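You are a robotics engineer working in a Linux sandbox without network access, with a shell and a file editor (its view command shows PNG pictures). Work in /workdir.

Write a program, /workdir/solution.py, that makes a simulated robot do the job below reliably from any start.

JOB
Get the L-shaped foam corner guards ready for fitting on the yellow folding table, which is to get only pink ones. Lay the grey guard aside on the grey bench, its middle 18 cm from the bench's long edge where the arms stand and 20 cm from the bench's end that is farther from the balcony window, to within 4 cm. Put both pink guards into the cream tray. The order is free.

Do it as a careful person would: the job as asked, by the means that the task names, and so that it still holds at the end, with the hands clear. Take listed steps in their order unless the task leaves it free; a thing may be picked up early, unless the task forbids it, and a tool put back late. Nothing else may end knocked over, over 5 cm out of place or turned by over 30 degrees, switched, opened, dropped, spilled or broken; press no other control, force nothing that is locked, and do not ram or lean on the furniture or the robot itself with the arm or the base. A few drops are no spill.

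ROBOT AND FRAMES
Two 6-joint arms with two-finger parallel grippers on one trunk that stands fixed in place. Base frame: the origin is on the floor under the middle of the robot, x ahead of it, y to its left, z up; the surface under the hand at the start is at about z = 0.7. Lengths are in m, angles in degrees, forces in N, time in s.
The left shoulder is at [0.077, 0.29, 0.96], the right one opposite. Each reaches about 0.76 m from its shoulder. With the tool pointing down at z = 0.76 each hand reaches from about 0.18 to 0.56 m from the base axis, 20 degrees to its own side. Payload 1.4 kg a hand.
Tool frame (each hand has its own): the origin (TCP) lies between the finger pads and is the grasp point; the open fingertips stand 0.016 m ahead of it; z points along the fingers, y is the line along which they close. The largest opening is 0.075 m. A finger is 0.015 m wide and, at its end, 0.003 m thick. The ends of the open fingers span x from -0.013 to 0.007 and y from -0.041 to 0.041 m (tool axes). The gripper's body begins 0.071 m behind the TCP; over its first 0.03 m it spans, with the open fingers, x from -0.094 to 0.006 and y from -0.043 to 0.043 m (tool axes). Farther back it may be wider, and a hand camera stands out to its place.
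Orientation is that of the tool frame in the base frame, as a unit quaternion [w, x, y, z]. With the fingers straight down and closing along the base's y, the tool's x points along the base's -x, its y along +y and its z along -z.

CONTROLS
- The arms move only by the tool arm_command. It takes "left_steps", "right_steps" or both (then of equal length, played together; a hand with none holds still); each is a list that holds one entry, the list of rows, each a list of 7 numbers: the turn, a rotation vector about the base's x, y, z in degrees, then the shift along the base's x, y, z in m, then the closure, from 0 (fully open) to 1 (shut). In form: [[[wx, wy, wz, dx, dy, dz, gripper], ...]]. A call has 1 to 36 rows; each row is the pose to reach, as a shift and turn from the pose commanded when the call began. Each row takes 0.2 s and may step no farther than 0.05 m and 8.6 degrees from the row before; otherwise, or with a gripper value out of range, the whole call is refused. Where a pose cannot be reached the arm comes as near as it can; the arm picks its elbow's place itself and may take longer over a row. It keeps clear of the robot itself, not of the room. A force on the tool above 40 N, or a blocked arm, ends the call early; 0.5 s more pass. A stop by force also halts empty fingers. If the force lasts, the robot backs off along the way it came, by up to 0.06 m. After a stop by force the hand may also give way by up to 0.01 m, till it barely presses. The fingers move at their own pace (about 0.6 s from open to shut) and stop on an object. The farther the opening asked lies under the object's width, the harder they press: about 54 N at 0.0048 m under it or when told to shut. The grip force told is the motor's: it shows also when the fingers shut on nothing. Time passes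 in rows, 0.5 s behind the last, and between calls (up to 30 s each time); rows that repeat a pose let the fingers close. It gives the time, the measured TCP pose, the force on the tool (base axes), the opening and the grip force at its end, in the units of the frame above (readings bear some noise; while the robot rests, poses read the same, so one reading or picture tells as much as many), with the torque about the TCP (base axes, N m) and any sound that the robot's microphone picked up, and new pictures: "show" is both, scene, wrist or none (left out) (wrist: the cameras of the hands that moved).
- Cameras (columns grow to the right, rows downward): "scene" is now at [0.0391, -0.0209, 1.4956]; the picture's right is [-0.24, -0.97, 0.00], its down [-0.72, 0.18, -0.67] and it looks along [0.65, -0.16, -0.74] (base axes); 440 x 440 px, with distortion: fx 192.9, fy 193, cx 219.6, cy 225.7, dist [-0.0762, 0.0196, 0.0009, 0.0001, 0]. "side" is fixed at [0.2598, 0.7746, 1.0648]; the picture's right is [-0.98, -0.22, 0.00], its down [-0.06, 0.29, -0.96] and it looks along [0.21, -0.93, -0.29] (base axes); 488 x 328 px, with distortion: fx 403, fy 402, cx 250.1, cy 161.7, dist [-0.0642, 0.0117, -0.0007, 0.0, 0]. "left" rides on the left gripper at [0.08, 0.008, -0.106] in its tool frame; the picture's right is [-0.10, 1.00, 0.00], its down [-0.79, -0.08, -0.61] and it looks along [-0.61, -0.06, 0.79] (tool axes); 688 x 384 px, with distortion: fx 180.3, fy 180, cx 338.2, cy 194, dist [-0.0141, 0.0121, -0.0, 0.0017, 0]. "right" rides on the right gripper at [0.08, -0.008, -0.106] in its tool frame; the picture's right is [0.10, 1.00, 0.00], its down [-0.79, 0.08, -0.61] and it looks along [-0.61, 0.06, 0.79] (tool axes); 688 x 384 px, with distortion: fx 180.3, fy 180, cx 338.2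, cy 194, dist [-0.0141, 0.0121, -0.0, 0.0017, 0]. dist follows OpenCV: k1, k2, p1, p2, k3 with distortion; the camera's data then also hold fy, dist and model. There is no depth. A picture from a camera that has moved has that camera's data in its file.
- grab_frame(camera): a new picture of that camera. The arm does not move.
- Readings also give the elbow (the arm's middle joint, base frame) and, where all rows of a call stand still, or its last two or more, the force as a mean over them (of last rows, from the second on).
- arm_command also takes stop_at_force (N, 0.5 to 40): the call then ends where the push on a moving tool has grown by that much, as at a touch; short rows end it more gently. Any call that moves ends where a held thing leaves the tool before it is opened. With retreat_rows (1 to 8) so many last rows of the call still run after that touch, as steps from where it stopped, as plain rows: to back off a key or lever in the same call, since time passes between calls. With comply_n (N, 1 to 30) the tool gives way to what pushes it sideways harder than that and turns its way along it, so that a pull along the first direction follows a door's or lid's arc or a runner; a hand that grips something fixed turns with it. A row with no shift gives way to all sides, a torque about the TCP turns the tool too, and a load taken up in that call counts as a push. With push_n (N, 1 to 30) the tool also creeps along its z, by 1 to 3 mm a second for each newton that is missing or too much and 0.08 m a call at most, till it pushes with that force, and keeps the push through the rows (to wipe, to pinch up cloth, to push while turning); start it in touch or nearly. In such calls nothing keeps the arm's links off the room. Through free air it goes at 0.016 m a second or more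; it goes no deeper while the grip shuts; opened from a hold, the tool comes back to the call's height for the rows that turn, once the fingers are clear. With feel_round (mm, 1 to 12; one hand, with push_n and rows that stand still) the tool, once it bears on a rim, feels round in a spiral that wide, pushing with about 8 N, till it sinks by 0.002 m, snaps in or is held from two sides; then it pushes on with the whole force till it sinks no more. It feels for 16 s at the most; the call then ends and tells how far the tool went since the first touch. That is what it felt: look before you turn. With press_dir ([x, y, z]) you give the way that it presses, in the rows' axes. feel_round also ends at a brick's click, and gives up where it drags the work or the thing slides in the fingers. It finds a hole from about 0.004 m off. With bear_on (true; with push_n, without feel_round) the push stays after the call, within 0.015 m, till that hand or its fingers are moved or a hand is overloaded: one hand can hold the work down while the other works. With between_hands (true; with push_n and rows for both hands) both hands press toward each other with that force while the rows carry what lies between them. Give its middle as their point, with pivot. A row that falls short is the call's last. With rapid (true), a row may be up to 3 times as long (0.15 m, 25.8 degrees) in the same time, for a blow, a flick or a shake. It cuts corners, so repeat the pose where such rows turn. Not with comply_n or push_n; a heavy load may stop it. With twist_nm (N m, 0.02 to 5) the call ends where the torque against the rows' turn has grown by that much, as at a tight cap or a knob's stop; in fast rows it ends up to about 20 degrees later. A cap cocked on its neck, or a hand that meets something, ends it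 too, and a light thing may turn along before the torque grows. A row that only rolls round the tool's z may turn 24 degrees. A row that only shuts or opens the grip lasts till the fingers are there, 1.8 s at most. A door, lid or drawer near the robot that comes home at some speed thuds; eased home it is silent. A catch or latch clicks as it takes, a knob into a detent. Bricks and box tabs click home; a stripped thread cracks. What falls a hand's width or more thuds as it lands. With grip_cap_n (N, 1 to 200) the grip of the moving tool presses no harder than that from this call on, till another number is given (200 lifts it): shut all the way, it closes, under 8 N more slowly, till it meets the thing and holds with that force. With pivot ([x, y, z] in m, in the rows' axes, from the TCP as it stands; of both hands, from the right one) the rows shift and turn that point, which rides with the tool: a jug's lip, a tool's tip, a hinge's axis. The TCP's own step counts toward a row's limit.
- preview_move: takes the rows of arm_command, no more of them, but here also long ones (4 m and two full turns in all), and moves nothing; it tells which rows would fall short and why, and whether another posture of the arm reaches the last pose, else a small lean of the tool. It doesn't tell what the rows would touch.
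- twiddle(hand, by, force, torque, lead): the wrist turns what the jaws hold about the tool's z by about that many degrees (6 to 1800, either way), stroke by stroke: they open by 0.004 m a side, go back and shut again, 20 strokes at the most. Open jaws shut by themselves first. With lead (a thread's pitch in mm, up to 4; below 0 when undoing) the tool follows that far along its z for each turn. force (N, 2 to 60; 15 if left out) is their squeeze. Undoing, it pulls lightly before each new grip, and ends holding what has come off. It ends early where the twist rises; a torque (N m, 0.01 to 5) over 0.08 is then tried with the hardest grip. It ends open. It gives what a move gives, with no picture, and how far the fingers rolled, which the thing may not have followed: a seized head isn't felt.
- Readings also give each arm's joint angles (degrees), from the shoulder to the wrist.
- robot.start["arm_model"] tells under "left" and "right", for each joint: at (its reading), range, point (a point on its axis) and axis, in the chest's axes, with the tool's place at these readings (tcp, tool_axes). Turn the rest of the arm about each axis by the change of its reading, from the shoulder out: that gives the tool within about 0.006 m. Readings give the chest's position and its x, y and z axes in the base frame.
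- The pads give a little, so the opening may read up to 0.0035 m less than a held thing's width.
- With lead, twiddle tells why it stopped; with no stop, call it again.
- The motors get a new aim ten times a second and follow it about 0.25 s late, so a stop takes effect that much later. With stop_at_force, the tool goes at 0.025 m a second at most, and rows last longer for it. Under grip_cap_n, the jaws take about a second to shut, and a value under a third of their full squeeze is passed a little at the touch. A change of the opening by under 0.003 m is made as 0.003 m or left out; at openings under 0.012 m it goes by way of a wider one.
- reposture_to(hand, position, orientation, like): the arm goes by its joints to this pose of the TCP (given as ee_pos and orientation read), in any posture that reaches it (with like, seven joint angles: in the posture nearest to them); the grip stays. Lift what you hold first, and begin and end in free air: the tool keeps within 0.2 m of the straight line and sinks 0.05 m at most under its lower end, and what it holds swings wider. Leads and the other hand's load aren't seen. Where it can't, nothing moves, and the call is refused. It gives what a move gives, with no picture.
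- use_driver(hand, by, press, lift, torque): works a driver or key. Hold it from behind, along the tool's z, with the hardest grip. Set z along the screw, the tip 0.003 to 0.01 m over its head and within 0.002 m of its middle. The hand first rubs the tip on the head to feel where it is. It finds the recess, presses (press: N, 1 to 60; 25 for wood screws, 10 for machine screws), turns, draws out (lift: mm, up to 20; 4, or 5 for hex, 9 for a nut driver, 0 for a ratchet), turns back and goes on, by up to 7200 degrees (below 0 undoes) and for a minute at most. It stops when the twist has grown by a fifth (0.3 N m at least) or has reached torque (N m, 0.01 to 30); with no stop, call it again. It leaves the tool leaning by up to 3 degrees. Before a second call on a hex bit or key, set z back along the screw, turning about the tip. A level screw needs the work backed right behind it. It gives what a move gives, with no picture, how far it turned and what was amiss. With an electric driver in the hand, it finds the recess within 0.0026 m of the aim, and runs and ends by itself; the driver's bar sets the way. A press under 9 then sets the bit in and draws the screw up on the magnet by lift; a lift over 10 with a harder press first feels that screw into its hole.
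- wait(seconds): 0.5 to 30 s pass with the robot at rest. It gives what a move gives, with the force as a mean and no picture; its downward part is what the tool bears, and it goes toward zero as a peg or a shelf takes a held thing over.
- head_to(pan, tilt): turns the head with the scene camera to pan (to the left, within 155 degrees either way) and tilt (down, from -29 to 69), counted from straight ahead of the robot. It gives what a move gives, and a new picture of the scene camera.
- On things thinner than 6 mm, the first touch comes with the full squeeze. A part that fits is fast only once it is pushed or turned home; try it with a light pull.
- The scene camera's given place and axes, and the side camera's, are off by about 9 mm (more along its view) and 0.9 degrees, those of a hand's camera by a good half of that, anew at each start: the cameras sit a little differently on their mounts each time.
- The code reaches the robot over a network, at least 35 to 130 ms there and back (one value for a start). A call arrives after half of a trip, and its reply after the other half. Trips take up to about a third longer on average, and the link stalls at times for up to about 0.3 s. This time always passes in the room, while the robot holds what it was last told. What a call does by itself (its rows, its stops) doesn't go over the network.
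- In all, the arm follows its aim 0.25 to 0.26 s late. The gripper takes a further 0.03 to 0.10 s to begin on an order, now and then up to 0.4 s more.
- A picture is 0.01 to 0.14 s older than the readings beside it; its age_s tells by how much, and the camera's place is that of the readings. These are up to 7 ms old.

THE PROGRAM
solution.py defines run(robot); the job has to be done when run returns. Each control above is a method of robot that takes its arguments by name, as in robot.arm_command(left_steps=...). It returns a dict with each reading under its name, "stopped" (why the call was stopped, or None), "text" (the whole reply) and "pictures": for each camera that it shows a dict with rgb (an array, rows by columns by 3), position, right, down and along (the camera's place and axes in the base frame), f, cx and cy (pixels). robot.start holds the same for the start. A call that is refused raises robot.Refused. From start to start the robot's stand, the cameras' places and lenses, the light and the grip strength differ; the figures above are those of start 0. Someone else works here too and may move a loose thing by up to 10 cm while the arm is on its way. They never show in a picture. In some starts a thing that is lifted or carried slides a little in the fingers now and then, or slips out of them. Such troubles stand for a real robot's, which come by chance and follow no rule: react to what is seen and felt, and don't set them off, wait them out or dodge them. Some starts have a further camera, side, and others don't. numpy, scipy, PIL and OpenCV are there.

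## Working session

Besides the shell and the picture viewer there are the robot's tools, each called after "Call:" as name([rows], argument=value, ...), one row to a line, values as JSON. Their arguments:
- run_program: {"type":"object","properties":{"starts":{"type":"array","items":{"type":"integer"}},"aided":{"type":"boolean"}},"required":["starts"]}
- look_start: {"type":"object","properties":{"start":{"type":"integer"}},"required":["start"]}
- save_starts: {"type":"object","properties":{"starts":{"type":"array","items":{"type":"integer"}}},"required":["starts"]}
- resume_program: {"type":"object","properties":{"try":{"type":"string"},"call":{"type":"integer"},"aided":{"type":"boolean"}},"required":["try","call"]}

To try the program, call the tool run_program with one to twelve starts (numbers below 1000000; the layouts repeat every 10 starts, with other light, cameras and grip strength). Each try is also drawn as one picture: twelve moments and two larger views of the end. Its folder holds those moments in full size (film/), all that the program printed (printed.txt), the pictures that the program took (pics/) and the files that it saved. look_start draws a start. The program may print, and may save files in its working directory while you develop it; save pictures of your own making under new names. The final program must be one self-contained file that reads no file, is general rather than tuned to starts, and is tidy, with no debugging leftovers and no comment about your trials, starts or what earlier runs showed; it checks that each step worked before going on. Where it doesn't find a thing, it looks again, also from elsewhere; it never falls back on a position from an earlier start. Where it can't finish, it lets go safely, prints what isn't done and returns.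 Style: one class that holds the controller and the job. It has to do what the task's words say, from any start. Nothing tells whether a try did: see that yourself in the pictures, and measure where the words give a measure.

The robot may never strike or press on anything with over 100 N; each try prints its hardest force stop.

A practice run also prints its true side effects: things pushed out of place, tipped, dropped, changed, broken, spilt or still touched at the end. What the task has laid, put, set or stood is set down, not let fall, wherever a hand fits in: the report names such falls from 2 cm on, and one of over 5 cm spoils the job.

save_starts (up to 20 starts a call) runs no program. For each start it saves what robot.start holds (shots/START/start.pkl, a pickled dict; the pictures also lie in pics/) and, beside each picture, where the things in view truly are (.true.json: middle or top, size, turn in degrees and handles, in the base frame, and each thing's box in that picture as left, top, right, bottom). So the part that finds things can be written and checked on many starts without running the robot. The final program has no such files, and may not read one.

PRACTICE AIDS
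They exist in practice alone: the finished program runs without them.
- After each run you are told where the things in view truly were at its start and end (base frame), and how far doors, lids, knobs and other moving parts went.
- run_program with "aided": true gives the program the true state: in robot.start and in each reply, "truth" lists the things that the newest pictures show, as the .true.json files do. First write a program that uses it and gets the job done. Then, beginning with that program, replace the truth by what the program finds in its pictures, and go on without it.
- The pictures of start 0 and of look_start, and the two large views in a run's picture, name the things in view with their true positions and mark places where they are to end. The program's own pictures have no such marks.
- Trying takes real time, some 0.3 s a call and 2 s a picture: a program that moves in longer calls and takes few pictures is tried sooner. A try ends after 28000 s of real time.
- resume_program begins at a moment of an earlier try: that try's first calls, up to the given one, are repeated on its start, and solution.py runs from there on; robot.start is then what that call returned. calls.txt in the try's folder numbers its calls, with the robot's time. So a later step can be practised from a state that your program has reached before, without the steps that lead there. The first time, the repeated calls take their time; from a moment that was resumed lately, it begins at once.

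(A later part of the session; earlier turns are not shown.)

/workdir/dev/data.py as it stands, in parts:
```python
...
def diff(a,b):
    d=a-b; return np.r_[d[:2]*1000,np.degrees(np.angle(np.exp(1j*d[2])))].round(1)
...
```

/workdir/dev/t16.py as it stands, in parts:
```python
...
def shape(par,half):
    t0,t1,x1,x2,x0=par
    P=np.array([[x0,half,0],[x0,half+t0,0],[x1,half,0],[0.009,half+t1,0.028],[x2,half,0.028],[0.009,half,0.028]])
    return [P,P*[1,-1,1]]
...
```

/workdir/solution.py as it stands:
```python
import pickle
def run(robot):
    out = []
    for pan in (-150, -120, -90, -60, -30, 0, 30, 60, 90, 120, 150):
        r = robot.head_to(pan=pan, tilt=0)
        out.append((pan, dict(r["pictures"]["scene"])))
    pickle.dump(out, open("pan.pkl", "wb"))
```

Call:
run_program(starts=[0,1,2,3,4,5,6,7,8,9], aided=true)

```text
start 0: the program ran to its end; ended at 17 s after 11 calls; force stops 0; side effects: none; picture: runs/043_start0/film.png
truly, at the start (base frame, m): spare corner guard middle [0.512, -0.08, 0.719], turned -90.0 degrees; grey bench top [0.465, 0.105, 0.7], turned -90.0 degrees; corner guard middle [0.492, 0.12, 0.717], turned -90.0 degrees; guard tray middle [0.49, -0.08, 0.717], turned -90.0 degrees; corner guard middle [0.512, 0.28, 0.717], turned -90.0 degrees
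truly, at the end (base frame, m): spare corner guard middle [0.512, -0.08, 0.719], turned -90.0 degrees; grey bench top [0.465, 0.105, 0.7], turned -90.0 degrees; corner guard middle [0.492, 0.12, 0.717], turned -90.0 degrees; guard tray middle [0.49, -0.08, 0.717], turned -90.0 degrees; corner guard middle [0.512, 0.28, 0.717], turned -90.0 degrees

start 1: the program ran to its end; ended at 17 s after 11 calls; force stops 0; side effects: none; picture: runs/043_start1/film.png
truly, at the start (base frame, m): spare corner guard middle [0.562, -0.08, 0.719], turned -90.0 degrees; grey bench top [0.515, 0.105, 0.7], turned -90.0 degrees; corner guard middle [0.542, 0.12, 0.717], turned -90.0 degrees; guard tray middle [0.54, -0.08, 0.717], turned -90.0 degrees; corner guard middle [0.562, 0.28, 0.717], turned -90.0 degrees
truly, at the end (base frame, m): spare corner guard middle [0.562, -0.08, 0.719], turned -90.0 degrees; grey bench top [0.515, 0.105, 0.7], turned -90.0 degrees; corner guard middle [0.542, 0.12, 0.717], turned -90.0 degrees; guard tray middle [0.54, -0.08, 0.717], turned -90.0 degrees; corner guard middle [0.562, 0.28, 0.717], turned -90.0 degrees

start 2: the program ran to its end; ended at 17 s after 11 calls; force stops 0; side effects: none; picture: runs/043_start2/film.png
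truly, at the start (base frame, m): spare corner guard middle [0.512, -0.13, 0.719], turned -90.0 degrees; grey bench top [0.465, 0.055, 0.7], turned -90.0 degrees; corner guard middle [0.492, 0.07, 0.717], turned -90.0 degrees; guard tray middle [0.49, -0.13, 0.717], turned -90.0 degrees; corner guard middle [0.512, 0.23, 0.717], turned -90.0 degrees
truly, at the end (base frame, m): spare corner guard middle [0.512, -0.13, 0.719], turned -90.0 degrees; grey bench top [0.465, 0.055, 0.7], turned -90.0 degrees; corner guard middle [0.492, 0.07, 0.717], turned -90.0 degrees; guard tray middle [0.49, -0.13, 0.717], turned -90.0 degrees; corner guard middle [0.512, 0.23, 0.717], turned -90.0 degrees

start 3: the program ran to its end; ended at 18 s after 11 calls; force stops 0; side effects: none; picture: runs/043_start3/film.png
truly, at the start (base frame, m): spare corner guard middle [0.512, -0.08, 0.719], turned -90.0 degrees; grey bench top [0.465, 0.105, 0.7], turned -90.0 degrees; corner guard middle [0.492, 0.12, 0.717], turned -90.0 degrees; guard tray middle [0.49, -0.08, 0.717], turned -90.0 degrees; corner guard middle [0.512, 0.28, 0.717], turned -90.0 degrees
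truly, at the end (base frame, m): spare corner guard middle [0.512, -0.08, 0.719], turned -90.0 degrees; grey bench top [0.465, 0.105, 0.7], turned -90.0 degrees; corner guard middle [0.492, 0.12, 0.717], turned -90.0 degrees; guard tray middle [0.49, -0.08, 0.717], turned -90.0 degrees; corner guard middle [0.512, 0.28, 0.717], turned -90.0 degrees

start 4: the program ran to its end; ended at 18 s after 11 calls; force stops 0; side effects: none; picture: runs/043_start4/film.png
truly, at the start (base frame, m): spare corner guard middle [0.562, -0.08, 0.719], turned -90.0 degrees; grey bench top [0.515, 0.105, 0.7], turned -90.0 degrees; corner guard middle [0.542, 0.12, 0.717], turned -90.0 degrees; guard tray middle [0.54, -0.08, 0.717], turned -90.0 degrees; corner guard middle [0.562, 0.28, 0.717], turned -90.0 degrees
truly, at the end (base frame, m): spare corner guard middle [0.562, -0.08, 0.719], turned -90.0 degrees; grey bench top [0.515, 0.105, 0.7], turned -90.0 degrees; corner guard middle [0.542, 0.12, 0.717], turned -90.0 degrees; guard tray middle [0.54, -0.08, 0.717], turned -90.0 degrees; corner guard middle [0.562, 0.28, 0.717], turned -90.0 degrees

start 5: the program ran to its end; ended at 18 s after 11 calls; force stops 0; side effects: none; picture: runs/043_start5/film.png
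truly, at the start (base frame, m): spare corner guard middle [0.512, -0.13, 0.719], turned -90.0 degrees; grey bench top [0.465, 0.055, 0.7], turned -90.0 degrees; corner guard middle [0.492, 0.07, 0.717], turned -90.0 degrees; guard tray middle [0.49, -0.13, 0.717], turned -90.0 degrees; corner guard middle [0.512, 0.23, 0.717], turned -90.0 degrees
truly, at the end (base frame, m): spare corner guard middle [0.512, -0.13, 0.719], turned -90.0 degrees; grey bench top [0.465, 0.055, 0.7], turned -90.0 degrees; corner guard middle [0.492, 0.07, 0.717], turned -90.0 degrees; guard tray middle [0.49, -0.13, 0.717], turned -90.0 degrees; corner guard middle [0.512, 0.23, 0.717], turned -90.0 degrees

start 6: the program ran to its end; ended at 17 s after 11 calls; force stops 0; side effects: none; picture: runs/043_start6/film.png
truly, at the start (base frame, m): spare corner guard middle [0.512, -0.08, 0.719], turned -90.0 degrees; grey bench top [0.465, 0.105, 0.7], turned -90.0 degrees; corner guard middle [0.492, 0.12, 0.717], turned -90.0 degrees; guard tray middle [0.49, -0.08, 0.717], turned -90.0 degrees; corner guard middle [0.512, 0.28, 0.717], turned -90.0 degrees
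truly, at the end (base frame, m): spare corner guard middle [0.512, -0.08, 0.719], turned -90.0 degrees; grey bench top [0.465, 0.105, 0.7], turned -90.0 degrees; corner guard middle [0.492, 0.12, 0.717], turned -90.0 degrees; guard tray middle [0.49, -0.08, 0.717], turned -90.0 degrees; corner guard middle [0.512, 0.28, 0.717], turned -90.0 degrees

start 7: the program ran to its end; ended at 17 s after 11 calls; force stops 0; side effects: none; picture: runs/043_start7/film.png
truly, at the start (base frame, m): spare corner guard middle [0.562, -0.08, 0.719], turned -90.0 degrees; grey bench top [0.515, 0.105, 0.7], turned -90.0 degrees; corner guard middle [0.542, 0.12, 0.717], turned -90.0 degrees; guard tray middle [0.54, -0.08, 0.717], turned -90.0 degrees; corner guard middle [0.562, 0.28, 0.717], turned -90.0 degrees
truly, at the end (base frame, m): spare corner guard middle [0.562, -0.08, 0.719], turned -90.0 degrees; grey bench top [0.515, 0.105, 0.7], turned -90.0 degrees; corner guard middle [0.542, 0.12, 0.717], turned -90.0 degrees; guard tray middle [0.54, -0.08, 0.717], turned -90.0 degrees; corner guard middle [0.562, 0.28, 0.717], turned -90.0 degrees

start 8: the program ran to its end; ended at 17 s after 11 calls; force stops 0; side effects: none; picture: runs/043_start8/film.png
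truly, at the start (base frame, m): spare corner guard middle [0.512, -0.13, 0.719], turned -90.0 degrees; grey bench top [0.465, 0.055, 0.7], turned -90.0 degrees; corner guard middle [0.492, 0.07, 0.717], turned -90.0 degrees; guard tray middle [0.49, -0.13, 0.717], turned -90.0 degrees; corner guard middle [0.512, 0.23, 0.717], turned -90.0 degrees
truly, at the end (base frame, m): spare corner guard middle [0.512, -0.13, 0.719], turned -90.0 degrees; grey bench top [0.465, 0.055, 0.7], turned -90.0 degrees; corner guard middle [0.492, 0.07, 0.717], turned -90.0 degrees; guard tray middle [0.49, -0.13, 0.717], turned -90.0 degrees; corner guard middle [0.512, 0.23, 0.717], turned -90.0 degrees

start 9: the program ran to its end; ended at 17 s after 11 calls; force stops 0; side effects: none; picture: runs/043_start9/film.png
truly, at the start (base frame, m): spare corner guard middle [0.512, -0.13, 0.719], turned -90.0 degrees; grey bench top [0.465, 0.055, 0.7], turned -90.0 degrees; corner guard middle [0.492, 0.07, 0.717], turned -90.0 degrees; guard tray middle [0.49, -0.13, 0.717], turned -90.0 degrees; corner guard middle [0.512, 0.23, 0.717], turned -90.0 degrees
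truly, at the end (base frame, m): spare corner guard middle [0.512, -0.13, 0.719], turned -90.0 degrees; grey bench top [0.465, 0.055, 0.7], turned -90.0 degrees; corner guard middle [0.492, 0.07, 0.717], turned -90.0 degrees; guard tray middle [0.49, -0.13, 0.717], turned -90.0 degrees; corner guard middle [0.512, 0.23, 0.717], turned -90.0 degrees
```

```bash
cd /workdir && cp dev/core.py solution.py && python - <<'EOF'
import pickle, numpy as np, cv2
rows=[]
for s in (0,1):
    o=pickle.load(open(f'runs/043_start{s}/pan.pkl','rb'))
    ims=[]
    for pan,p in o[::-1]:
        if pan in (150,90,30,-30,-90,-150):
            im=cv2.resize(p['rgb'],(330,330)).copy()
            cv2.putText(im,str(pan),(5,20),0,0.6,(255,255,0),2)
            ims.append(im)
    rows.append(np.hstack(ims))
cv2.imwrite('/tmp/pan.png',np.vstack(rows)[...,::-1])
EOF
```

```text
(no output)
```

View /tmp/pan.png

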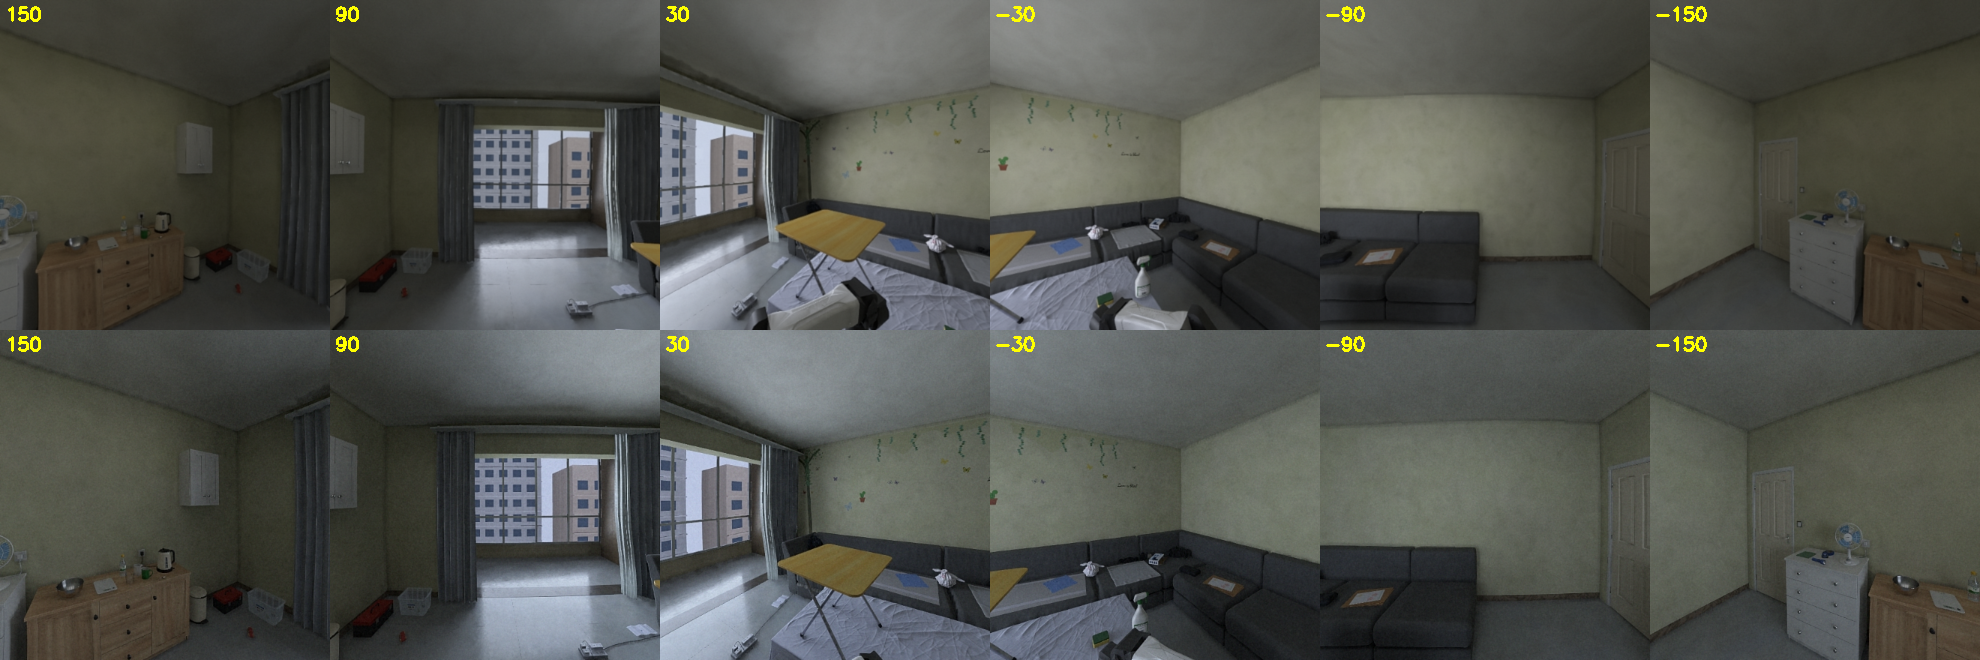

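```bash
cd /workdir && python - <<'EOF'
import pickle, numpy as np, cv2
for s in range(10):
    o=dict(pickle.load(open(f'runs/043_start{s}/pan.pkl','rb')))
    out=[]
    for pan in (90,60,-60,-90):
        rgb=cv2.GaussianBlur(o[pan]['rgb'].astype(np.float32),(0,0),1.5)
        h=rgb.shape[0]
        b=rgb[h//3:2*h//3,:,2]
        out.append(f"{pan}: p98 {np.percentile(b,98):4.0f} ratio {np.percentile(b,98)/np.median(b):.2f}")
    print(s,o[90]['rgb'].shape,' | '.join(out))
EOF
```

```text
0 (440, 440, 3) 90: p98  201 ratio 4.65 | 60: p98  198 ratio 2.33 | -60: p98  128 ratio 1.28 | -90: p98  133 ratio 1.39
1 (440, 440, 3) 90: p98  218 ratio 4.20 | 60: p98  213 ratio 2.21 | -60: p98  108 ratio 1.15 | -90: p98  108 ratio 1.14
2 (440, 440, 3) 90: p98  251 ratio 3.68 | 60: p98  247 ratio 2.17 | -60: p98  107 ratio 1.13 | -90: p98  107 ratio 1.13
3 (440, 440, 3) 90: p98  223 ratio 3.82 | 60: p98  221 ratio 2.26 | -60: p98   92 ratio 1.12 | -90: p98   93 ratio 1.13
4 (440, 440, 3) 90: p98  254 ratio 3.66 | 60: p98  252 ratio 2.39 | -60: p98  207 ratio 1.40 | -90: p98  192 ratio 1.50
5 (440, 440, 3) 90: p98  194 ratio 3.77 | 60: p98  192 ratio 2.66 | -60: p98  137 ratio 1.30 | -90: p98  135 ratio 1.27
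6 (440, 440, 3) 90: p98  248 ratio 3.99 | 60: p98  243 ratio 1.98 | -60: p98  145 ratio 1.18 | -90: p98  145 ratio 1.16
7 (440, 440, 3) 90: p98  234 ratio 4.40 | 60: p98  222 ratio 3.55 | -60: p98  198 ratio 1.45 | -90: p98  202 ratio 1.40
8 (440, 440, 3) 90: p98  244 ratio 2.31 | 60: p98  246 ratio 2.02 | -60: p98  107 ratio 1.12 | -90: p98  110 ratio 1.13
9 (440, 440, 3) 90: p98  227 ratio 5.21 | 60: p98  221 ratio 3.77 | -60: p98  135 ratio 1.18 | -90: p98  134 ratio 1.19
```

```bash
cd /workdir && cat > solution.py <<'EOF'
import pickle
def run(robot):
    out = []
    for pan in (90, -90):
        r = robot.head_to(pan=pan, tilt=0)
        out.append((pan, dict(r["pictures"]["scene"])))
    pickle.dump(out, open("pan.pkl", "wb"))
EOF
```

```text
(no output)
```

Call:
run_program(starts=[100,101,102,103,104,105,106,107,108,109,110,111], aided=true)

```text
start 100: the program ran to its end; ended at 5 s after 2 calls; force stops 0; side effects: none; picture: runs/044_start100/film.png
truly, at the start (base frame, m): spare corner guard middle [0.512, -0.08, 0.719], turned -90.0 degrees; grey bench top [0.465, 0.105, 0.7], turned -90.0 degrees; corner guard middle [0.492, 0.12, 0.717], turned -90.0 degrees; guard tray middle [0.49, -0.08, 0.717], turned -90.0 degrees; corner guard middle [0.512, 0.28, 0.717], turned -90.0 degrees
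truly, at the end (base frame, m): spare corner guard middle [0.512, -0.08, 0.719], turned -90.0 degrees; grey bench top [0.465, 0.105, 0.7], turned -90.0 degrees; corner guard middle [0.492, 0.12, 0.717], turned -90.0 degrees; guard tray middle [0.49, -0.08, 0.717], turned -90.0 degrees; corner guard middle [0.512, 0.28, 0.717], turned -90.0 degrees

start 101: the program ran to its end; ended at 5 s after 2 calls; force stops 0; side effects: none; picture: runs/044_start101/film.png
truly, at the start (base frame, m): spare corner guard middle [0.562, -0.08, 0.719], turned -90.0 degrees; grey bench top [0.515, 0.105, 0.7], turned -90.0 degrees; corner guard middle [0.542, 0.12, 0.717], turned -90.0 degrees; guard tray middle [0.54, -0.08, 0.717], turned -90.0 degrees; corner guard middle [0.562, 0.28, 0.717], turned -90.0 degrees
truly, at the end (base frame, m): spare corner guard middle [0.562, -0.08, 0.719], turned -90.0 degrees; grey bench top [0.515, 0.105, 0.7], turned -90.0 degrees; corner guard middle [0.542, 0.12, 0.717], turned -90.0 degrees; guard tray middle [0.54, -0.08, 0.717], turned -90.0 degrees; corner guard middle [0.562, 0.28, 0.717], turned -90.0 degrees

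start 102: the program ran to its end; ended at 6 s after 2 calls; force stops 0; side effects: none; picture: runs/044_start102/film.png
truly, at the start (base frame, m): spare corner guard middle [0.512, -0.13, 0.719], turned -90.0 degrees; grey bench top [0.465, 0.055, 0.7], turned -90.0 degrees; corner guard middle [0.492, 0.07, 0.717], turned -90.0 degrees; guard tray middle [0.49, -0.13, 0.717], turned -90.0 degrees; corner guard middle [0.512, 0.23, 0.717], turned -90.0 degrees
truly, at the end (base frame, m): spare corner guard middle [0.512, -0.13, 0.719], turned -90.0 degrees; grey bench top [0.465, 0.055, 0.7], turned -90.0 degrees; corner guard middle [0.492, 0.07, 0.717], turned -90.0 degrees; guard tray middle [0.49, -0.13, 0.717], turned -90.0 degrees; corner guard middle [0.512, 0.23, 0.717], turned -90.0 degrees

start 103: the program ran to its end; ended at 5 s after 2 calls; force stops 0; side effects: none; picture: runs/044_start103/film.png
truly, at the start (base frame, m): spare corner guard middle [0.512, -0.08, 0.719], turned -90.0 degrees; grey bench top [0.465, 0.105, 0.7], turned -90.0 degrees; corner guard middle [0.492, 0.12, 0.717], turned -90.0 degrees; guard tray middle [0.49, -0.08, 0.717], turned -90.0 degrees; corner guard middle [0.512, 0.28, 0.717], turned -90.0 degrees
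truly, at the end (base frame, m): spare corner guard middle [0.512, -0.08, 0.719], turned -90.0 degrees; grey bench top [0.465, 0.105, 0.7], turned -90.0 degrees; corner guard middle [0.492, 0.12, 0.717], turned -90.0 degrees; guard tray middle [0.49, -0.08, 0.717], turned -90.0 degrees; corner guard middle [0.512, 0.28, 0.717], turned -90.0 degrees

start 104: the program ran to its end; ended at 5 s after 2 calls; force stops 0; side effects: none; picture: runs/044_start104/film.png
truly, at the start (base frame, m): spare corner guard middle [0.562, -0.08, 0.719], turned -90.0 degrees; grey bench top [0.515, 0.105, 0.7], turned -90.0 degrees; corner guard middle [0.542, 0.12, 0.717], turned -90.0 degrees; guard tray middle [0.54, -0.08, 0.717], turned -90.0 degrees; corner guard middle [0.562, 0.28, 0.717], turned -90.0 degrees
truly, at the end (base frame, m): spare corner guard middle [0.562, -0.08, 0.719], turned -90.0 degrees; grey bench top [0.515, 0.105, 0.7], turned -90.0 degrees; corner guard middle [0.542, 0.12, 0.717], turned -90.0 degrees; guard tray middle [0.54, -0.08, 0.717], turned -90.0 degrees; corner guard middle [0.562, 0.28, 0.717], turned -90.0 degrees

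start 105: the program ran to its end; ended at 6 s after 2 calls; force stops 0; side effects: none; picture: runs/044_start105/film.png
truly, at the start (base frame, m): spare corner guard middle [0.512, -0.13, 0.719], turned -90.0 degrees; grey bench top [0.465, 0.055, 0.7], turned -90.0 degrees; corner guard middle [0.492, 0.07, 0.717], turned -90.0 degrees; guard tray middle [0.49, -0.13, 0.717], turned -90.0 degrees; corner guard middle [0.512, 0.23, 0.717], turned -90.0 degrees
truly, at the end (base frame, m): spare corner guard middle [0.512, -0.13, 0.719], turned -90.0 degrees; grey bench top [0.465, 0.055, 0.7], turned -90.0 degrees; corner guard middle [0.492, 0.07, 0.717], turned -90.0 degrees; guard tray middle [0.49, -0.13, 0.717], turned -90.0 degrees; corner guard middle [0.512, 0.23, 0.717], turned -90.0 degrees

start 106: the program ran to its end; ended at 5 s after 2 calls; force stops 0; side effects: none; picture: runs/044_start106/film.png
truly, at the start (base frame, m): spare corner guard middle [0.512, -0.08, 0.719], turned -90.0 degrees; grey bench top [0.465, 0.105, 0.7], turned -90.0 degrees; corner guard middle [0.492, 0.12, 0.717], turned -90.0 degrees; guard tray middle [0.49, -0.08, 0.717], turned -90.0 degrees; corner guard middle [0.512, 0.28, 0.717], turned -90.0 degrees
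truly, at the end (base frame, m): spare corner guard middle [0.512, -0.08, 0.719], turned -90.0 degrees; grey bench top [0.465, 0.105, 0.7], turned -90.0 degrees; corner guard middle [0.492, 0.12, 0.717], turned -90.0 degrees; guard tray middle [0.49, -0.08, 0.717], turned -90.0 degrees; corner guard middle [0.512, 0.28, 0.717], turned -90.0 degrees

start 107: the program ran to its end; ended at 5 s after 2 calls; force stops 0; side effects: none; picture: runs/044_start107/film.png
truly, at the start (base frame, m): spare corner guard middle [0.562, -0.08, 0.719], turned -90.0 degrees; grey bench top [0.515, 0.105, 0.7], turned -90.0 degrees; corner guard middle [0.542, 0.12, 0.717], turned -90.0 degrees; guard tray middle [0.54, -0.08, 0.717], turned -90.0 degrees; corner guard middle [0.562, 0.28, 0.717], turned -90.0 degrees
truly, at the end (base frame, m): spare corner guard middle [0.562, -0.08, 0.719], turned -90.0 degrees; grey bench top [0.515, 0.105, 0.7], turned -90.0 degrees; corner guard middle [0.542, 0.12, 0.717], turned -90.0 degrees; guard tray middle [0.54, -0.08, 0.717], turned -90.0 degrees; corner guard middle [0.562, 0.28, 0.717], turned -90.0 degrees

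start 108: the program ran to its end; ended at 6 s after 2 calls; force stops 0; side effects: none; picture: runs/044_start108/film.png
truly, at the start (base frame, m): spare corner guard middle [0.512, -0.13, 0.719], turned -90.0 degrees; grey bench top [0.465, 0.055, 0.7], turned -90.0 degrees; corner guard middle [0.492, 0.07, 0.717], turned -90.0 degrees; guard tray middle [0.49, -0.13, 0.717], turned -90.0 degrees; corner guard middle [0.512, 0.23, 0.717], turned -90.0 degrees
truly, at the end (base frame, m): spare corner guard middle [0.512, -0.13, 0.719], turned -90.0 degrees; grey bench top [0.465, 0.055, 0.7], turned -90.0 degrees; corner guard middle [0.492, 0.07, 0.717], turned -90.0 degrees; guard tray middle [0.49, -0.13, 0.717], turned -90.0 degrees; corner guard middle [0.512, 0.23, 0.717], turned -90.0 degrees

start 109: the program ran to its end; ended at 6 s after 2 calls; force stops 0; side effects: none; picture: runs/044_start109/film.png
truly, at the start (base frame, m): spare corner guard middle [0.512, -0.13, 0.719], turned -90.0 degrees; grey bench top [0.465, 0.055, 0.7], turned -90.0 degrees; corner guard middle [0.492, 0.07, 0.717], turned -90.0 degrees; guard tray middle [0.49, -0.13, 0.717], turned -90.0 degrees; corner guard middle [0.512, 0.23, 0.717], turned -90.0 degrees
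truly, at the end (base frame, m): spare corner guard middle [0.512, -0.13, 0.719], turned -90.0 degrees; grey bench top [0.465, 0.055, 0.7], turned -90.0 degrees; corner guard middle [0.492, 0.07, 0.717], turned -90.0 degrees; guard tray middle [0.49, -0.13, 0.717], turned -90.0 degrees; corner guard middle [0.512, 0.23, 0.717], turned -90.0 degrees

start 110: the program ran to its end; ended at 5 s after 2 calls; force stops 0; side effects: none; picture: runs/044_start110/film.png
truly, at the start (base frame, m): spare corner guard middle [0.512, -0.08, 0.719], turned -90.0 degrees; grey bench top [0.465, 0.105, 0.7], turned -90.0 degrees; corner guard middle [0.492, 0.12, 0.717], turned -90.0 degrees; guard tray middle [0.49, -0.08, 0.717], turned -90.0 degrees; corner guard middle [0.512, 0.28, 0.717], turned -90.0 degrees
truly, at the end (base frame, m): spare corner guard middle [0.512, -0.08, 0.719], turned -90.0 degrees; grey bench top [0.465, 0.105, 0.7], turned -90.0 degrees; corner guard middle [0.492, 0.12, 0.717], turned -90.0 degrees; guard tray middle [0.49, -0.08, 0.717], turned -90.0 degrees; corner guard middle [0.512, 0.28, 0.717], turned -90.0 degrees

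start 111: the program ran to its end; ended at 6 s after 2 calls; force stops 0; side effects: none; picture: runs/044_start111/film.png
truly, at the start (base frame, m): spare corner guard middle [0.562, -0.08, 0.719], turned -90.0 degrees; grey bench top [0.515, 0.105, 0.7], turned -90.0 degrees; corner guard middle [0.542, 0.12, 0.717], turned -90.0 degrees; guard tray middle [0.54, -0.08, 0.717], turned -90.0 degrees; corner guard middle [0.562, 0.28, 0.717], turned -90.0 degrees
truly, at the end (base frame, m): spare corner guard middle [0.562, -0.08, 0.719], turned -90.0 degrees; grey bench top [0.515, 0.105, 0.7], turned -90.0 degrees; corner guard middle [0.542, 0.12, 0.717], turned -90.0 degrees; guard tray middle [0.54, -0.08, 0.717], turned -90.0 degrees; corner guard middle [0.562, 0.28, 0.717], turned -90.0 degrees
```

Call:
run_program(starts=[112,113,114,115,116,117,118,119,120,121,122,123], aided=true)

```text
start 112: the program ran to its end; ended at 6 s after 2 calls; force stops 0; side effects: none; picture: runs/045_start112/film.png
truly, at the start (base frame, m): spare corner guard middle [0.512, -0.13, 0.719], turned -90.0 degrees; grey bench top [0.465, 0.055, 0.7], turned -90.0 degrees; corner guard middle [0.492, 0.07, 0.717], turned -90.0 degrees; guard tray middle [0.49, -0.13, 0.717], turned -90.0 degrees; corner guard middle [0.512, 0.23, 0.717], turned -90.0 degrees
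truly, at the end (base frame, m): spare corner guard middle [0.512, -0.13, 0.719], turned -90.0 degrees; grey bench top [0.465, 0.055, 0.7], turned -90.0 degrees; corner guard middle [0.492, 0.07, 0.717], turned -90.0 degrees; guard tray middle [0.49, -0.13, 0.717], turned -90.0 degrees; corner guard middle [0.512, 0.23, 0.717], turned -90.0 degrees

start 113: the program ran to its end; ended at 5 s after 2 calls; force stops 0; side effects: none; picture: runs/045_start113/film.png
truly, at the start (base frame, m): spare corner guard middle [0.512, -0.08, 0.719], turned -90.0 degrees; grey bench top [0.465, 0.105, 0.7], turned -90.0 degrees; corner guard middle [0.492, 0.12, 0.717], turned -90.0 degrees; guard tray middle [0.49, -0.08, 0.717], turned -90.0 degrees; corner guard middle [0.512, 0.28, 0.717], turned -90.0 degrees
truly, at the end (base frame, m): spare corner guard middle [0.512, -0.08, 0.719], turned -90.0 degrees; grey bench top [0.465, 0.105, 0.7], turned -90.0 degrees; corner guard middle [0.492, 0.12, 0.717], turned -90.0 degrees; guard tray middle [0.49, -0.08, 0.717], turned -90.0 degrees; corner guard middle [0.512, 0.28, 0.717], turned -90.0 degrees

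start 114: the program ran to its end; ended at 6 s after 2 calls; force stops 0; side effects: none; picture: runs/045_start114/film.png
truly, at the start (base frame, m): spare corner guard middle [0.562, -0.08, 0.719], turned -90.0 degrees; grey bench top [0.515, 0.105, 0.7], turned -90.0 degrees; corner guard middle [0.542, 0.12, 0.717], turned -90.0 degrees; guard tray middle [0.54, -0.08, 0.717], turned -90.0 degrees; corner guard middle [0.562, 0.28, 0.717], turned -90.0 degrees
truly, at the end (base frame, m): spare corner guard middle [0.562, -0.08, 0.719], turned -90.0 degrees; grey bench top [0.515, 0.105, 0.7], turned -90.0 degrees; corner guard middle [0.542, 0.12, 0.717], turned -90.0 degrees; guard tray middle [0.54, -0.08, 0.717], turned -90.0 degrees; corner guard middle [0.562, 0.28, 0.717], turned -90.0 degrees

start 115: the program ran to its end; ended at 6 s after 2 calls; force stops 0; side effects: none; picture: runs/045_start115/film.png
truly, at the start (base frame, m): spare corner guard middle [0.512, -0.13, 0.719], turned -90.0 degrees; grey bench top [0.465, 0.055, 0.7], turned -90.0 degrees; corner guard middle [0.492, 0.07, 0.717], turned -90.0 degrees; guard tray middle [0.49, -0.13, 0.717], turned -90.0 degrees; corner guard middle [0.512, 0.23, 0.717], turned -90.0 degrees
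truly, at the end (base frame, m): spare corner guard middle [0.512, -0.13, 0.719], turned -90.0 degrees; grey bench top [0.465, 0.055, 0.7], turned -90.0 degrees; corner guard middle [0.492, 0.07, 0.717], turned -90.0 degrees; guard tray middle [0.49, -0.13, 0.717], turned -90.0 degrees; corner guard middle [0.512, 0.23, 0.717], turned -90.0 degrees

start 116: the program ran to its end; ended at 5 s after 2 calls; force stops 0; side effects: none; picture: runs/045_start116/film.png
truly, at the start (base frame, m): spare corner guard middle [0.512, -0.08, 0.719], turned -90.0 degrees; grey bench top [0.465, 0.105, 0.7], turned -90.0 degrees; corner guard middle [0.492, 0.12, 0.717], turned -90.0 degrees; guard tray middle [0.49, -0.08, 0.717], turned -90.0 degrees; corner guard middle [0.512, 0.28, 0.717], turned -90.0 degrees
truly, at the end (base frame, m): spare corner guard middle [0.512, -0.08, 0.719], turned -90.0 degrees; grey bench top [0.465, 0.105, 0.7], turned -90.0 degrees; corner guard middle [0.492, 0.12, 0.717], turned -90.0 degrees; guard tray middle [0.49, -0.08, 0.717], turned -90.0 degrees; corner guard middle [0.512, 0.28, 0.717], turned -90.0 degrees

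start 117: the program ran to its end; ended at 5 s after 2 calls; force stops 0; side effects: none; picture: runs/045_start117/film.png
truly, at the start (base frame, m): spare corner guard middle [0.562, -0.08, 0.719], turned -90.0 degrees; grey bench top [0.515, 0.105, 0.7], turned -90.0 degrees; corner guard middle [0.542, 0.12, 0.717], turned -90.0 degrees; guard tray middle [0.54, -0.08, 0.717], turned -90.0 degrees; corner guard middle [0.562, 0.28, 0.717], turned -90.0 degrees
truly, at the end (base frame, m): spare corner guard middle [0.562, -0.08, 0.719], turned -90.0 degrees; grey bench top [0.515, 0.105, 0.7], turned -90.0 degrees; corner guard middle [0.542, 0.12, 0.717], turned -90.0 degrees; guard tray middle [0.54, -0.08, 0.717], turned -90.0 degrees; corner guard middle [0.562, 0.28, 0.717], turned -90.0 degrees

start 118: the program ran to its end; ended at 5 s after 2 calls; force stops 0; side effects: none; picture: runs/045_start118/film.png
truly, at the start (base frame, m): spare corner guard middle [0.512, -0.13, 0.719], turned -90.0 degrees; grey bench top [0.465, 0.055, 0.7], turned -90.0 degrees; corner guard middle [0.492, 0.07, 0.717], turned -90.0 degrees; guard tray middle [0.49, -0.13, 0.717], turned -90.0 degrees; corner guard middle [0.512, 0.23, 0.717], turned -90.0 degrees
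truly, at the end (base frame, m): spare corner guard middle [0.512, -0.13, 0.719], turned -90.0 degrees; grey bench top [0.465, 0.055, 0.7], turned -90.0 degrees; corner guard middle [0.492, 0.07, 0.717], turned -90.0 degrees; guard tray middle [0.49, -0.13, 0.717], turned -90.0 degrees; corner guard middle [0.512, 0.23, 0.717], turned -90.0 degrees

start 119: the program ran to its end; ended at 6 s after 2 calls; force stops 0; side effects: none; picture: runs/045_start119/film.png
truly, at the start (base frame, m): spare corner guard middle [0.512, -0.13, 0.719], turned -90.0 degrees; grey bench top [0.465, 0.055, 0.7], turned -90.0 degrees; corner guard middle [0.492, 0.07, 0.717], turned -90.0 degrees; guard tray middle [0.49, -0.13, 0.717], turned -90.0 degrees; corner guard middle [0.512, 0.23, 0.717], turned -90.0 degrees
truly, at the end (base frame, m): spare corner guard middle [0.512, -0.13, 0.719], turned -90.0 degrees; grey bench top [0.465, 0.055, 0.7], turned -90.0 degrees; corner guard middle [0.492, 0.07, 0.717], turned -90.0 degrees; guard tray middle [0.49, -0.13, 0.717], turned -90.0 degrees; corner guard middle [0.512, 0.23, 0.717], turned -90.0 degrees

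start 120: the program ran to its end; ended at 5 s after 2 calls; force stops 0; side effects: none; picture: runs/045_start120/film.png
truly, at the start (base frame, m): spare corner guard middle [0.512, -0.08, 0.719], turned -90.0 degrees; grey bench top [0.465, 0.105, 0.7], turned -90.0 degrees; corner guard middle [0.492, 0.12, 0.717], turned -90.0 degrees; guard tray middle [0.49, -0.08, 0.717], turned -90.0 degrees; corner guard middle [0.512, 0.28, 0.717], turned -90.0 degrees
truly, at the end (base frame, m): spare corner guard middle [0.512, -0.08, 0.719], turned -90.0 degrees; grey bench top [0.465, 0.105, 0.7], turned -90.0 degrees; corner guard middle [0.492, 0.12, 0.717], turned -90.0 degrees; guard tray middle [0.49, -0.08, 0.717], turned -90.0 degrees; corner guard middle [0.512, 0.28, 0.717], turned -90.0 degrees

start 121: the program ran to its end; ended at 5 s after 2 calls; force stops 0; side effects: none; picture: runs/045_start121/film.png
truly, at the start (base frame, m): spare corner guard middle [0.562, -0.08, 0.719], turned -90.0 degrees; grey bench top [0.515, 0.105, 0.7], turned -90.0 degrees; corner guard middle [0.542, 0.12, 0.717], turned -90.0 degrees; guard tray middle [0.54, -0.08, 0.717], turned -90.0 degrees; corner guard middle [0.562, 0.28, 0.717], turned -90.0 degrees
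truly, at the end (base frame, m): spare corner guard middle [0.562, -0.08, 0.719], turned -90.0 degrees; grey bench top [0.515, 0.105, 0.7], turned -90.0 degrees; corner guard middle [0.542, 0.12, 0.717], turned -90.0 degrees; guard tray middle [0.54, -0.08, 0.717], turned -90.0 degrees; corner guard middle [0.562, 0.28, 0.717], turned -90.0 degrees

start 122: the program ran to its end; ended at 6 s after 2 calls; force stops 0; side effects: none; picture: runs/045_start122/film.png
truly, at the start (base frame, m): spare corner guard middle [0.512, -0.13, 0.719], turned -90.0 degrees; grey bench top [0.465, 0.055, 0.7], turned -90.0 degrees; corner guard middle [0.492, 0.07, 0.717], turned -90.0 degrees; guard tray middle [0.49, -0.13, 0.717], turned -90.0 degrees; corner guard middle [0.512, 0.23, 0.717], turned -90.0 degrees
truly, at the end (base frame, m): spare corner guard middle [0.512, -0.13, 0.719], turned -90.0 degrees; grey bench top [0.465, 0.055, 0.7], turned -90.0 degrees; corner guard middle [0.492, 0.07, 0.717], turned -90.0 degrees; guard tray middle [0.49, -0.13, 0.717], turned -90.0 degrees; corner guard middle [0.512, 0.23, 0.717], turned -90.0 degrees

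start 123: the program ran to its end; ended at 5 s after 2 calls; force stops 0; side effects: none; picture: runs/045_start123/film.png
truly, at the start (base frame, m): spare corner guard middle [0.512, -0.08, 0.719], turned -90.0 degrees; grey bench top [0.465, 0.105, 0.7], turned -90.0 degrees; corner guard middle [0.492, 0.12, 0.717], turned -90.0 degrees; guard tray middle [0.49, -0.08, 0.717], turned -90.0 degrees; corner guard middle [0.512, 0.28, 0.717], turned -90.0 degrees
truly, at the end (base frame, m): spare corner guard middle [0.512, -0.08, 0.719], turned -90.0 degrees; grey bench top [0.465, 0.105, 0.7], turned -90.0 degrees; corner guard middle [0.492, 0.12, 0.717], turned -90.0 degrees; guard tray middle [0.49, -0.08, 0.717], turned -90.0 degrees; corner guard middle [0.512, 0.28, 0.717], turned -90.0 degrees
```

Call:
run_program(starts=[124,125,126,127,128,129,130,131,132,133,134,135], aided=true)

```text
start 124: the program ran to its end; ended at 6 s after 2 calls; force stops 0; side effects: none; picture: runs/046_start124/film.png
truly, at the start (base frame, m): spare corner guard middle [0.562, -0.08, 0.719], turned -90.0 degrees; grey bench top [0.515, 0.105, 0.7], turned -90.0 degrees; corner guard middle [0.542, 0.12, 0.717], turned -90.0 degrees; guard tray middle [0.54, -0.08, 0.717], turned -90.0 degrees; corner guard middle [0.562, 0.28, 0.717], turned -90.0 degrees
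truly, at the end (base frame, m): spare corner guard middle [0.562, -0.08, 0.719], turned -90.0 degrees; grey bench top [0.515, 0.105, 0.7], turned -90.0 degrees; corner guard middle [0.542, 0.12, 0.717], turned -90.0 degrees; guard tray middle [0.54, -0.08, 0.717], turned -90.0 degrees; corner guard middle [0.562, 0.28, 0.717], turned -90.0 degrees

start 125: the program ran to its end; ended at 5 s after 2 calls; force stops 0; side effects: none; picture: runs/046_start125/film.png
truly, at the start (base frame, m): spare corner guard middle [0.512, -0.13, 0.719], turned -90.0 degrees; grey bench top [0.465, 0.055, 0.7], turned -90.0 degrees; corner guard middle [0.492, 0.07, 0.717], turned -90.0 degrees; guard tray middle [0.49, -0.13, 0.717], turned -90.0 degrees; corner guard middle [0.512, 0.23, 0.717], turned -90.0 degrees
truly, at the end (base frame, m): spare corner guard middle [0.512, -0.13, 0.719], turned -90.0 degrees; grey bench top [0.465, 0.055, 0.7], turned -90.0 degrees; corner guard middle [0.492, 0.07, 0.717], turned -90.0 degrees; guard tray middle [0.49, -0.13, 0.717], turned -90.0 degrees; corner guard middle [0.512, 0.23, 0.717], turned -90.0 degrees

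start 126: the program ran to its end; ended at 6 s after 2 calls; force stops 0; side effects: none; picture: runs/046_start126/film.png
truly, at the start (base frame, m): spare corner guard middle [0.512, -0.08, 0.719], turned -90.0 degrees; grey bench top [0.465, 0.105, 0.7], turned -90.0 degrees; corner guard middle [0.492, 0.12, 0.717], turned -90.0 degrees; guard tray middle [0.49, -0.08, 0.717], turned -90.0 degrees; corner guard middle [0.512, 0.28, 0.717], turned -90.0 degrees
truly, at the end (base frame, m): spare corner guard middle [0.512, -0.08, 0.719], turned -90.0 degrees; grey bench top [0.465, 0.105, 0.7], turned -90.0 degrees; corner guard middle [0.492, 0.12, 0.717], turned -90.0 degrees; guard tray middle [0.49, -0.08, 0.717], turned -90.0 degrees; corner guard middle [0.512, 0.28, 0.717], turned -90.0 degrees

start 127: the program ran to its end; ended at 5 s after 2 calls; force stops 0; side effects: none; picture: runs/046_start127/film.png
truly, at the start (base frame, m): spare corner guard middle [0.562, -0.08, 0.719], turned -90.0 degrees; grey bench top [0.515, 0.105, 0.7], turned -90.0 degrees; corner guard middle [0.542, 0.12, 0.717], turned -90.0 degrees; guard tray middle [0.54, -0.08, 0.717], turned -90.0 degrees; corner guard middle [0.562, 0.28, 0.717], turned -90.0 degrees
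truly, at the end (base frame, m): spare corner guard middle [0.562, -0.08, 0.719], turned -90.0 degrees; grey bench top [0.515, 0.105, 0.7], turned -90.0 degrees; corner guard middle [0.542, 0.12, 0.717], turned -90.0 degrees; guard tray middle [0.54, -0.08, 0.717], turned -90.0 degrees; corner guard middle [0.562, 0.28, 0.717], turned -90.0 degrees

start 128: the program ran to its end; ended at 5 s after 2 calls; force stops 0; side effects: none; picture: runs/046_start128/film.png
truly, at the start (base frame, m): spare corner guard middle [0.512, -0.13, 0.719], turned -90.0 degrees; grey bench top [0.465, 0.055, 0.7], turned -90.0 degrees; corner guard middle [0.492, 0.07, 0.717], turned -90.0 degrees; guard tray middle [0.49, -0.13, 0.717], turned -90.0 degrees; corner guard middle [0.512, 0.23, 0.717], turned -90.0 degrees
truly, at the end (base frame, m): spare corner guard middle [0.512, -0.13, 0.719], turned -90.0 degrees; grey bench top [0.465, 0.055, 0.7], turned -90.0 degrees; corner guard middle [0.492, 0.07, 0.717], turned -90.0 degrees; guard tray middle [0.49, -0.13, 0.717], turned -90.0 degrees; corner guard middle [0.512, 0.23, 0.717], turned -90.0 degrees

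start 129: the program ran to its end; ended at 6 s after 2 calls; force stops 0; side effects: none; picture: runs/046_start129/film.png
truly, at the start (base frame, m): spare corner guard middle [0.512, -0.13, 0.719], turned -90.0 degrees; grey bench top [0.465, 0.055, 0.7], turned -90.0 degrees; corner guard middle [0.492, 0.07, 0.717], turned -90.0 degrees; guard tray middle [0.49, -0.13, 0.717], turned -90.0 degrees; corner guard middle [0.512, 0.23, 0.717], turned -90.0 degrees
truly, at the end (base frame, m): spare corner guard middle [0.512, -0.13, 0.719], turned -90.0 degrees; grey bench top [0.465, 0.055, 0.7], turned -90.0 degrees; corner guard middle [0.492, 0.07, 0.717], turned -90.0 degrees; guard tray middle [0.49, -0.13, 0.717], turned -90.0 degrees; corner guard middle [0.512, 0.23, 0.717], turned -90.0 degrees

start 130: the program ran to its end; ended at 6 s after 2 calls; force stops 0; side effects: none; picture: runs/046_start130/film.png
truly, at the start (base frame, m): spare corner guard middle [0.512, -0.08, 0.719], turned -90.0 degrees; grey bench top [0.465, 0.105, 0.7], turned -90.0 degrees; corner guard middle [0.492, 0.12, 0.717], turned -90.0 degrees; guard tray middle [0.49, -0.08, 0.717], turned -90.0 degrees; corner guard middle [0.512, 0.28, 0.717], turned -90.0 degrees
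truly, at the end (base frame, m): spare corner guard middle [0.512, -0.08, 0.719], turned -90.0 degrees; grey bench top [0.465, 0.105, 0.7], turned -90.0 degrees; corner guard middle [0.492, 0.12, 0.717], turned -90.0 degrees; guard tray middle [0.49, -0.08, 0.717], turned -90.0 degrees; corner guard middle [0.512, 0.28, 0.717], turned -90.0 degrees

start 131: the program ran to its end; ended at 5 s after 2 calls; force stops 0; side effects: none; picture: runs/046_start131/film.png
truly, at the start (base frame, m): spare corner guard middle [0.562, -0.08, 0.719], turned -90.0 degrees; grey bench top [0.515, 0.105, 0.7], turned -90.0 degrees; corner guard middle [0.542, 0.12, 0.717], turned -90.0 degrees; guard tray middle [0.54, -0.08, 0.717], turned -90.0 degrees; corner guard middle [0.562, 0.28, 0.717], turned -90.0 degrees
truly, at the end (base frame, m): spare corner guard middle [0.562, -0.08, 0.719], turned -90.0 degrees; grey bench top [0.515, 0.105, 0.7], turned -90.0 degrees; corner guard middle [0.542, 0.12, 0.717], turned -90.0 degrees; guard tray middle [0.54, -0.08, 0.717], turned -90.0 degrees; corner guard middle [0.562, 0.28, 0.717], turned -90.0 degrees

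start 132: the program ran to its end; ended at 6 s after 2 calls; force stops 0; side effects: none; picture: runs/046_start132/film.png
truly, at the start (base frame, m): spare corner guard middle [0.512, -0.13, 0.719], turned -90.0 degrees; grey bench top [0.465, 0.055, 0.7], turned -90.0 degrees; corner guard middle [0.492, 0.07, 0.717], turned -90.0 degrees; guard tray middle [0.49, -0.13, 0.717], turned -90.0 degrees; corner guard middle [0.512, 0.23, 0.717], turned -90.0 degrees
truly, at the end (base frame, m): spare corner guard middle [0.512, -0.13, 0.719], turned -90.0 degrees; grey bench top [0.465, 0.055, 0.7], turned -90.0 degrees; corner guard middle [0.492, 0.07, 0.717], turned -90.0 degrees; guard tray middle [0.49, -0.13, 0.717], turned -90.0 degrees; corner guard middle [0.512, 0.23, 0.717], turned -90.0 degrees

start 133: the program ran to its end; ended at 6 s after 2 calls; force stops 0; side effects: none; picture: runs/046_start133/film.png
truly, at the start (base frame, m): spare corner guard middle [0.512, -0.08, 0.719], turned -90.0 degrees; grey bench top [0.465, 0.105, 0.7], turned -90.0 degrees; corner guard middle [0.492, 0.12, 0.717], turned -90.0 degrees; guard tray middle [0.49, -0.08, 0.717], turned -90.0 degrees; corner guard middle [0.512, 0.28, 0.717], turned -90.0 degrees
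truly, at the end (base frame, m): spare corner guard middle [0.512, -0.08, 0.719], turned -90.0 degrees; grey bench top [0.465, 0.105, 0.7], turned -90.0 degrees; corner guard middle [0.492, 0.12, 0.717], turned -90.0 degrees; guard tray middle [0.49, -0.08, 0.717], turned -90.0 degrees; corner guard middle [0.512, 0.28, 0.717], turned -90.0 degrees

start 134: the program ran to its end; ended at 5 s after 2 calls; force stops 0; side effects: none; picture: runs/046_start134/film.png
truly, at the start (base frame, m): spare corner guard middle [0.562, -0.08, 0.719], turned -90.0 degrees; grey bench top [0.515, 0.105, 0.7], turned -90.0 degrees; corner guard middle [0.542, 0.12, 0.717], turned -90.0 degrees; guard tray middle [0.54, -0.08, 0.717], turned -90.0 degrees; corner guard middle [0.562, 0.28, 0.717], turned -90.0 degrees
truly, at the end (base frame, m): spare corner guard middle [0.562, -0.08, 0.719], turned -90.0 degrees; grey bench top [0.515, 0.105, 0.7], turned -90.0 degrees; corner guard middle [0.542, 0.12, 0.717], turned -90.0 degrees; guard tray middle [0.54, -0.08, 0.717], turned -90.0 degrees; corner guard middle [0.562, 0.28, 0.717], turned -90.0 degrees

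start 135: the program ran to its end; ended at 5 s after 2 calls; force stops 0; side effects: none; picture: runs/046_start135/film.png
truly, at the start (base frame, m): spare corner guard middle [0.512, -0.13, 0.719], turned -90.0 degrees; grey bench top [0.465, 0.055, 0.7], turned -90.0 degrees; corner guard middle [0.492, 0.07, 0.717], turned -90.0 degrees; guard tray middle [0.49, -0.13, 0.717], turned -90.0 degrees; corner guard middle [0.512, 0.23, 0.717], turned -90.0 degrees
truly, at the end (base frame, m): spare corner guard middle [0.512, -0.13, 0.719], turned -90.0 degrees; grey bench top [0.465, 0.055, 0.7], turned -90.0 degrees; corner guard middle [0.492, 0.07, 0.717], turned -90.0 degrees; guard tray middle [0.49, -0.13, 0.717], turned -90.0 degrees; corner guard middle [0.512, 0.23, 0.717], turned -90.0 degrees
```

```bash
cd /workdir && cp dev/core.py solution.py && python - <<'EOF'
import pickle, numpy as np, cv2, glob
res={}
for f in sorted(glob.glob('runs/04[3-6]_*/pan.pkl')):
    o=dict(pickle.load(open(f,'rb')))
    for pan in (90,-90):
        p=o[pan]
        blue=cv2.GaussianBlur(np.float32(p['rgb'][...,2]),(0,0),1.5)
        band=np.array_split(blue,3)[1]
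        up=blue[int(p['cy']-0.3*p['f']):int(p['cy'])]
        lo,med,hi=np.percentile(up,[5,50,95])
        m=dict(ratio=np.percentile(band,98)/(np.median(band)+1), up_range=(hi+6)/(lo+6), grad=np.abs(np.diff(np.log(up+6),axis=1)).mean()*100)
        for k,v in m.items(): res.setdefault(k,{}).setdefault(pan,[]).append(v)
for k,v in res.items():
    a,b=np.array(v[90]),np.array(v[-90])
    print(k,len(a),'left',a.min().round(2),a.max().round(2),'right',b.min().round(2),b.max().round(2),'min quotient',(a/b).min().round(2))
EOF
```

```text
ratio 46 left 1.91 5.09 right 1.08 1.61 min quotient 1.76
up_range 46 left 4.1 5.98 right 1.29 3.56 min quotient 1.57
grad 46 left 2.61 3.43 right 0.4 0.69 min quotient 4.25
```

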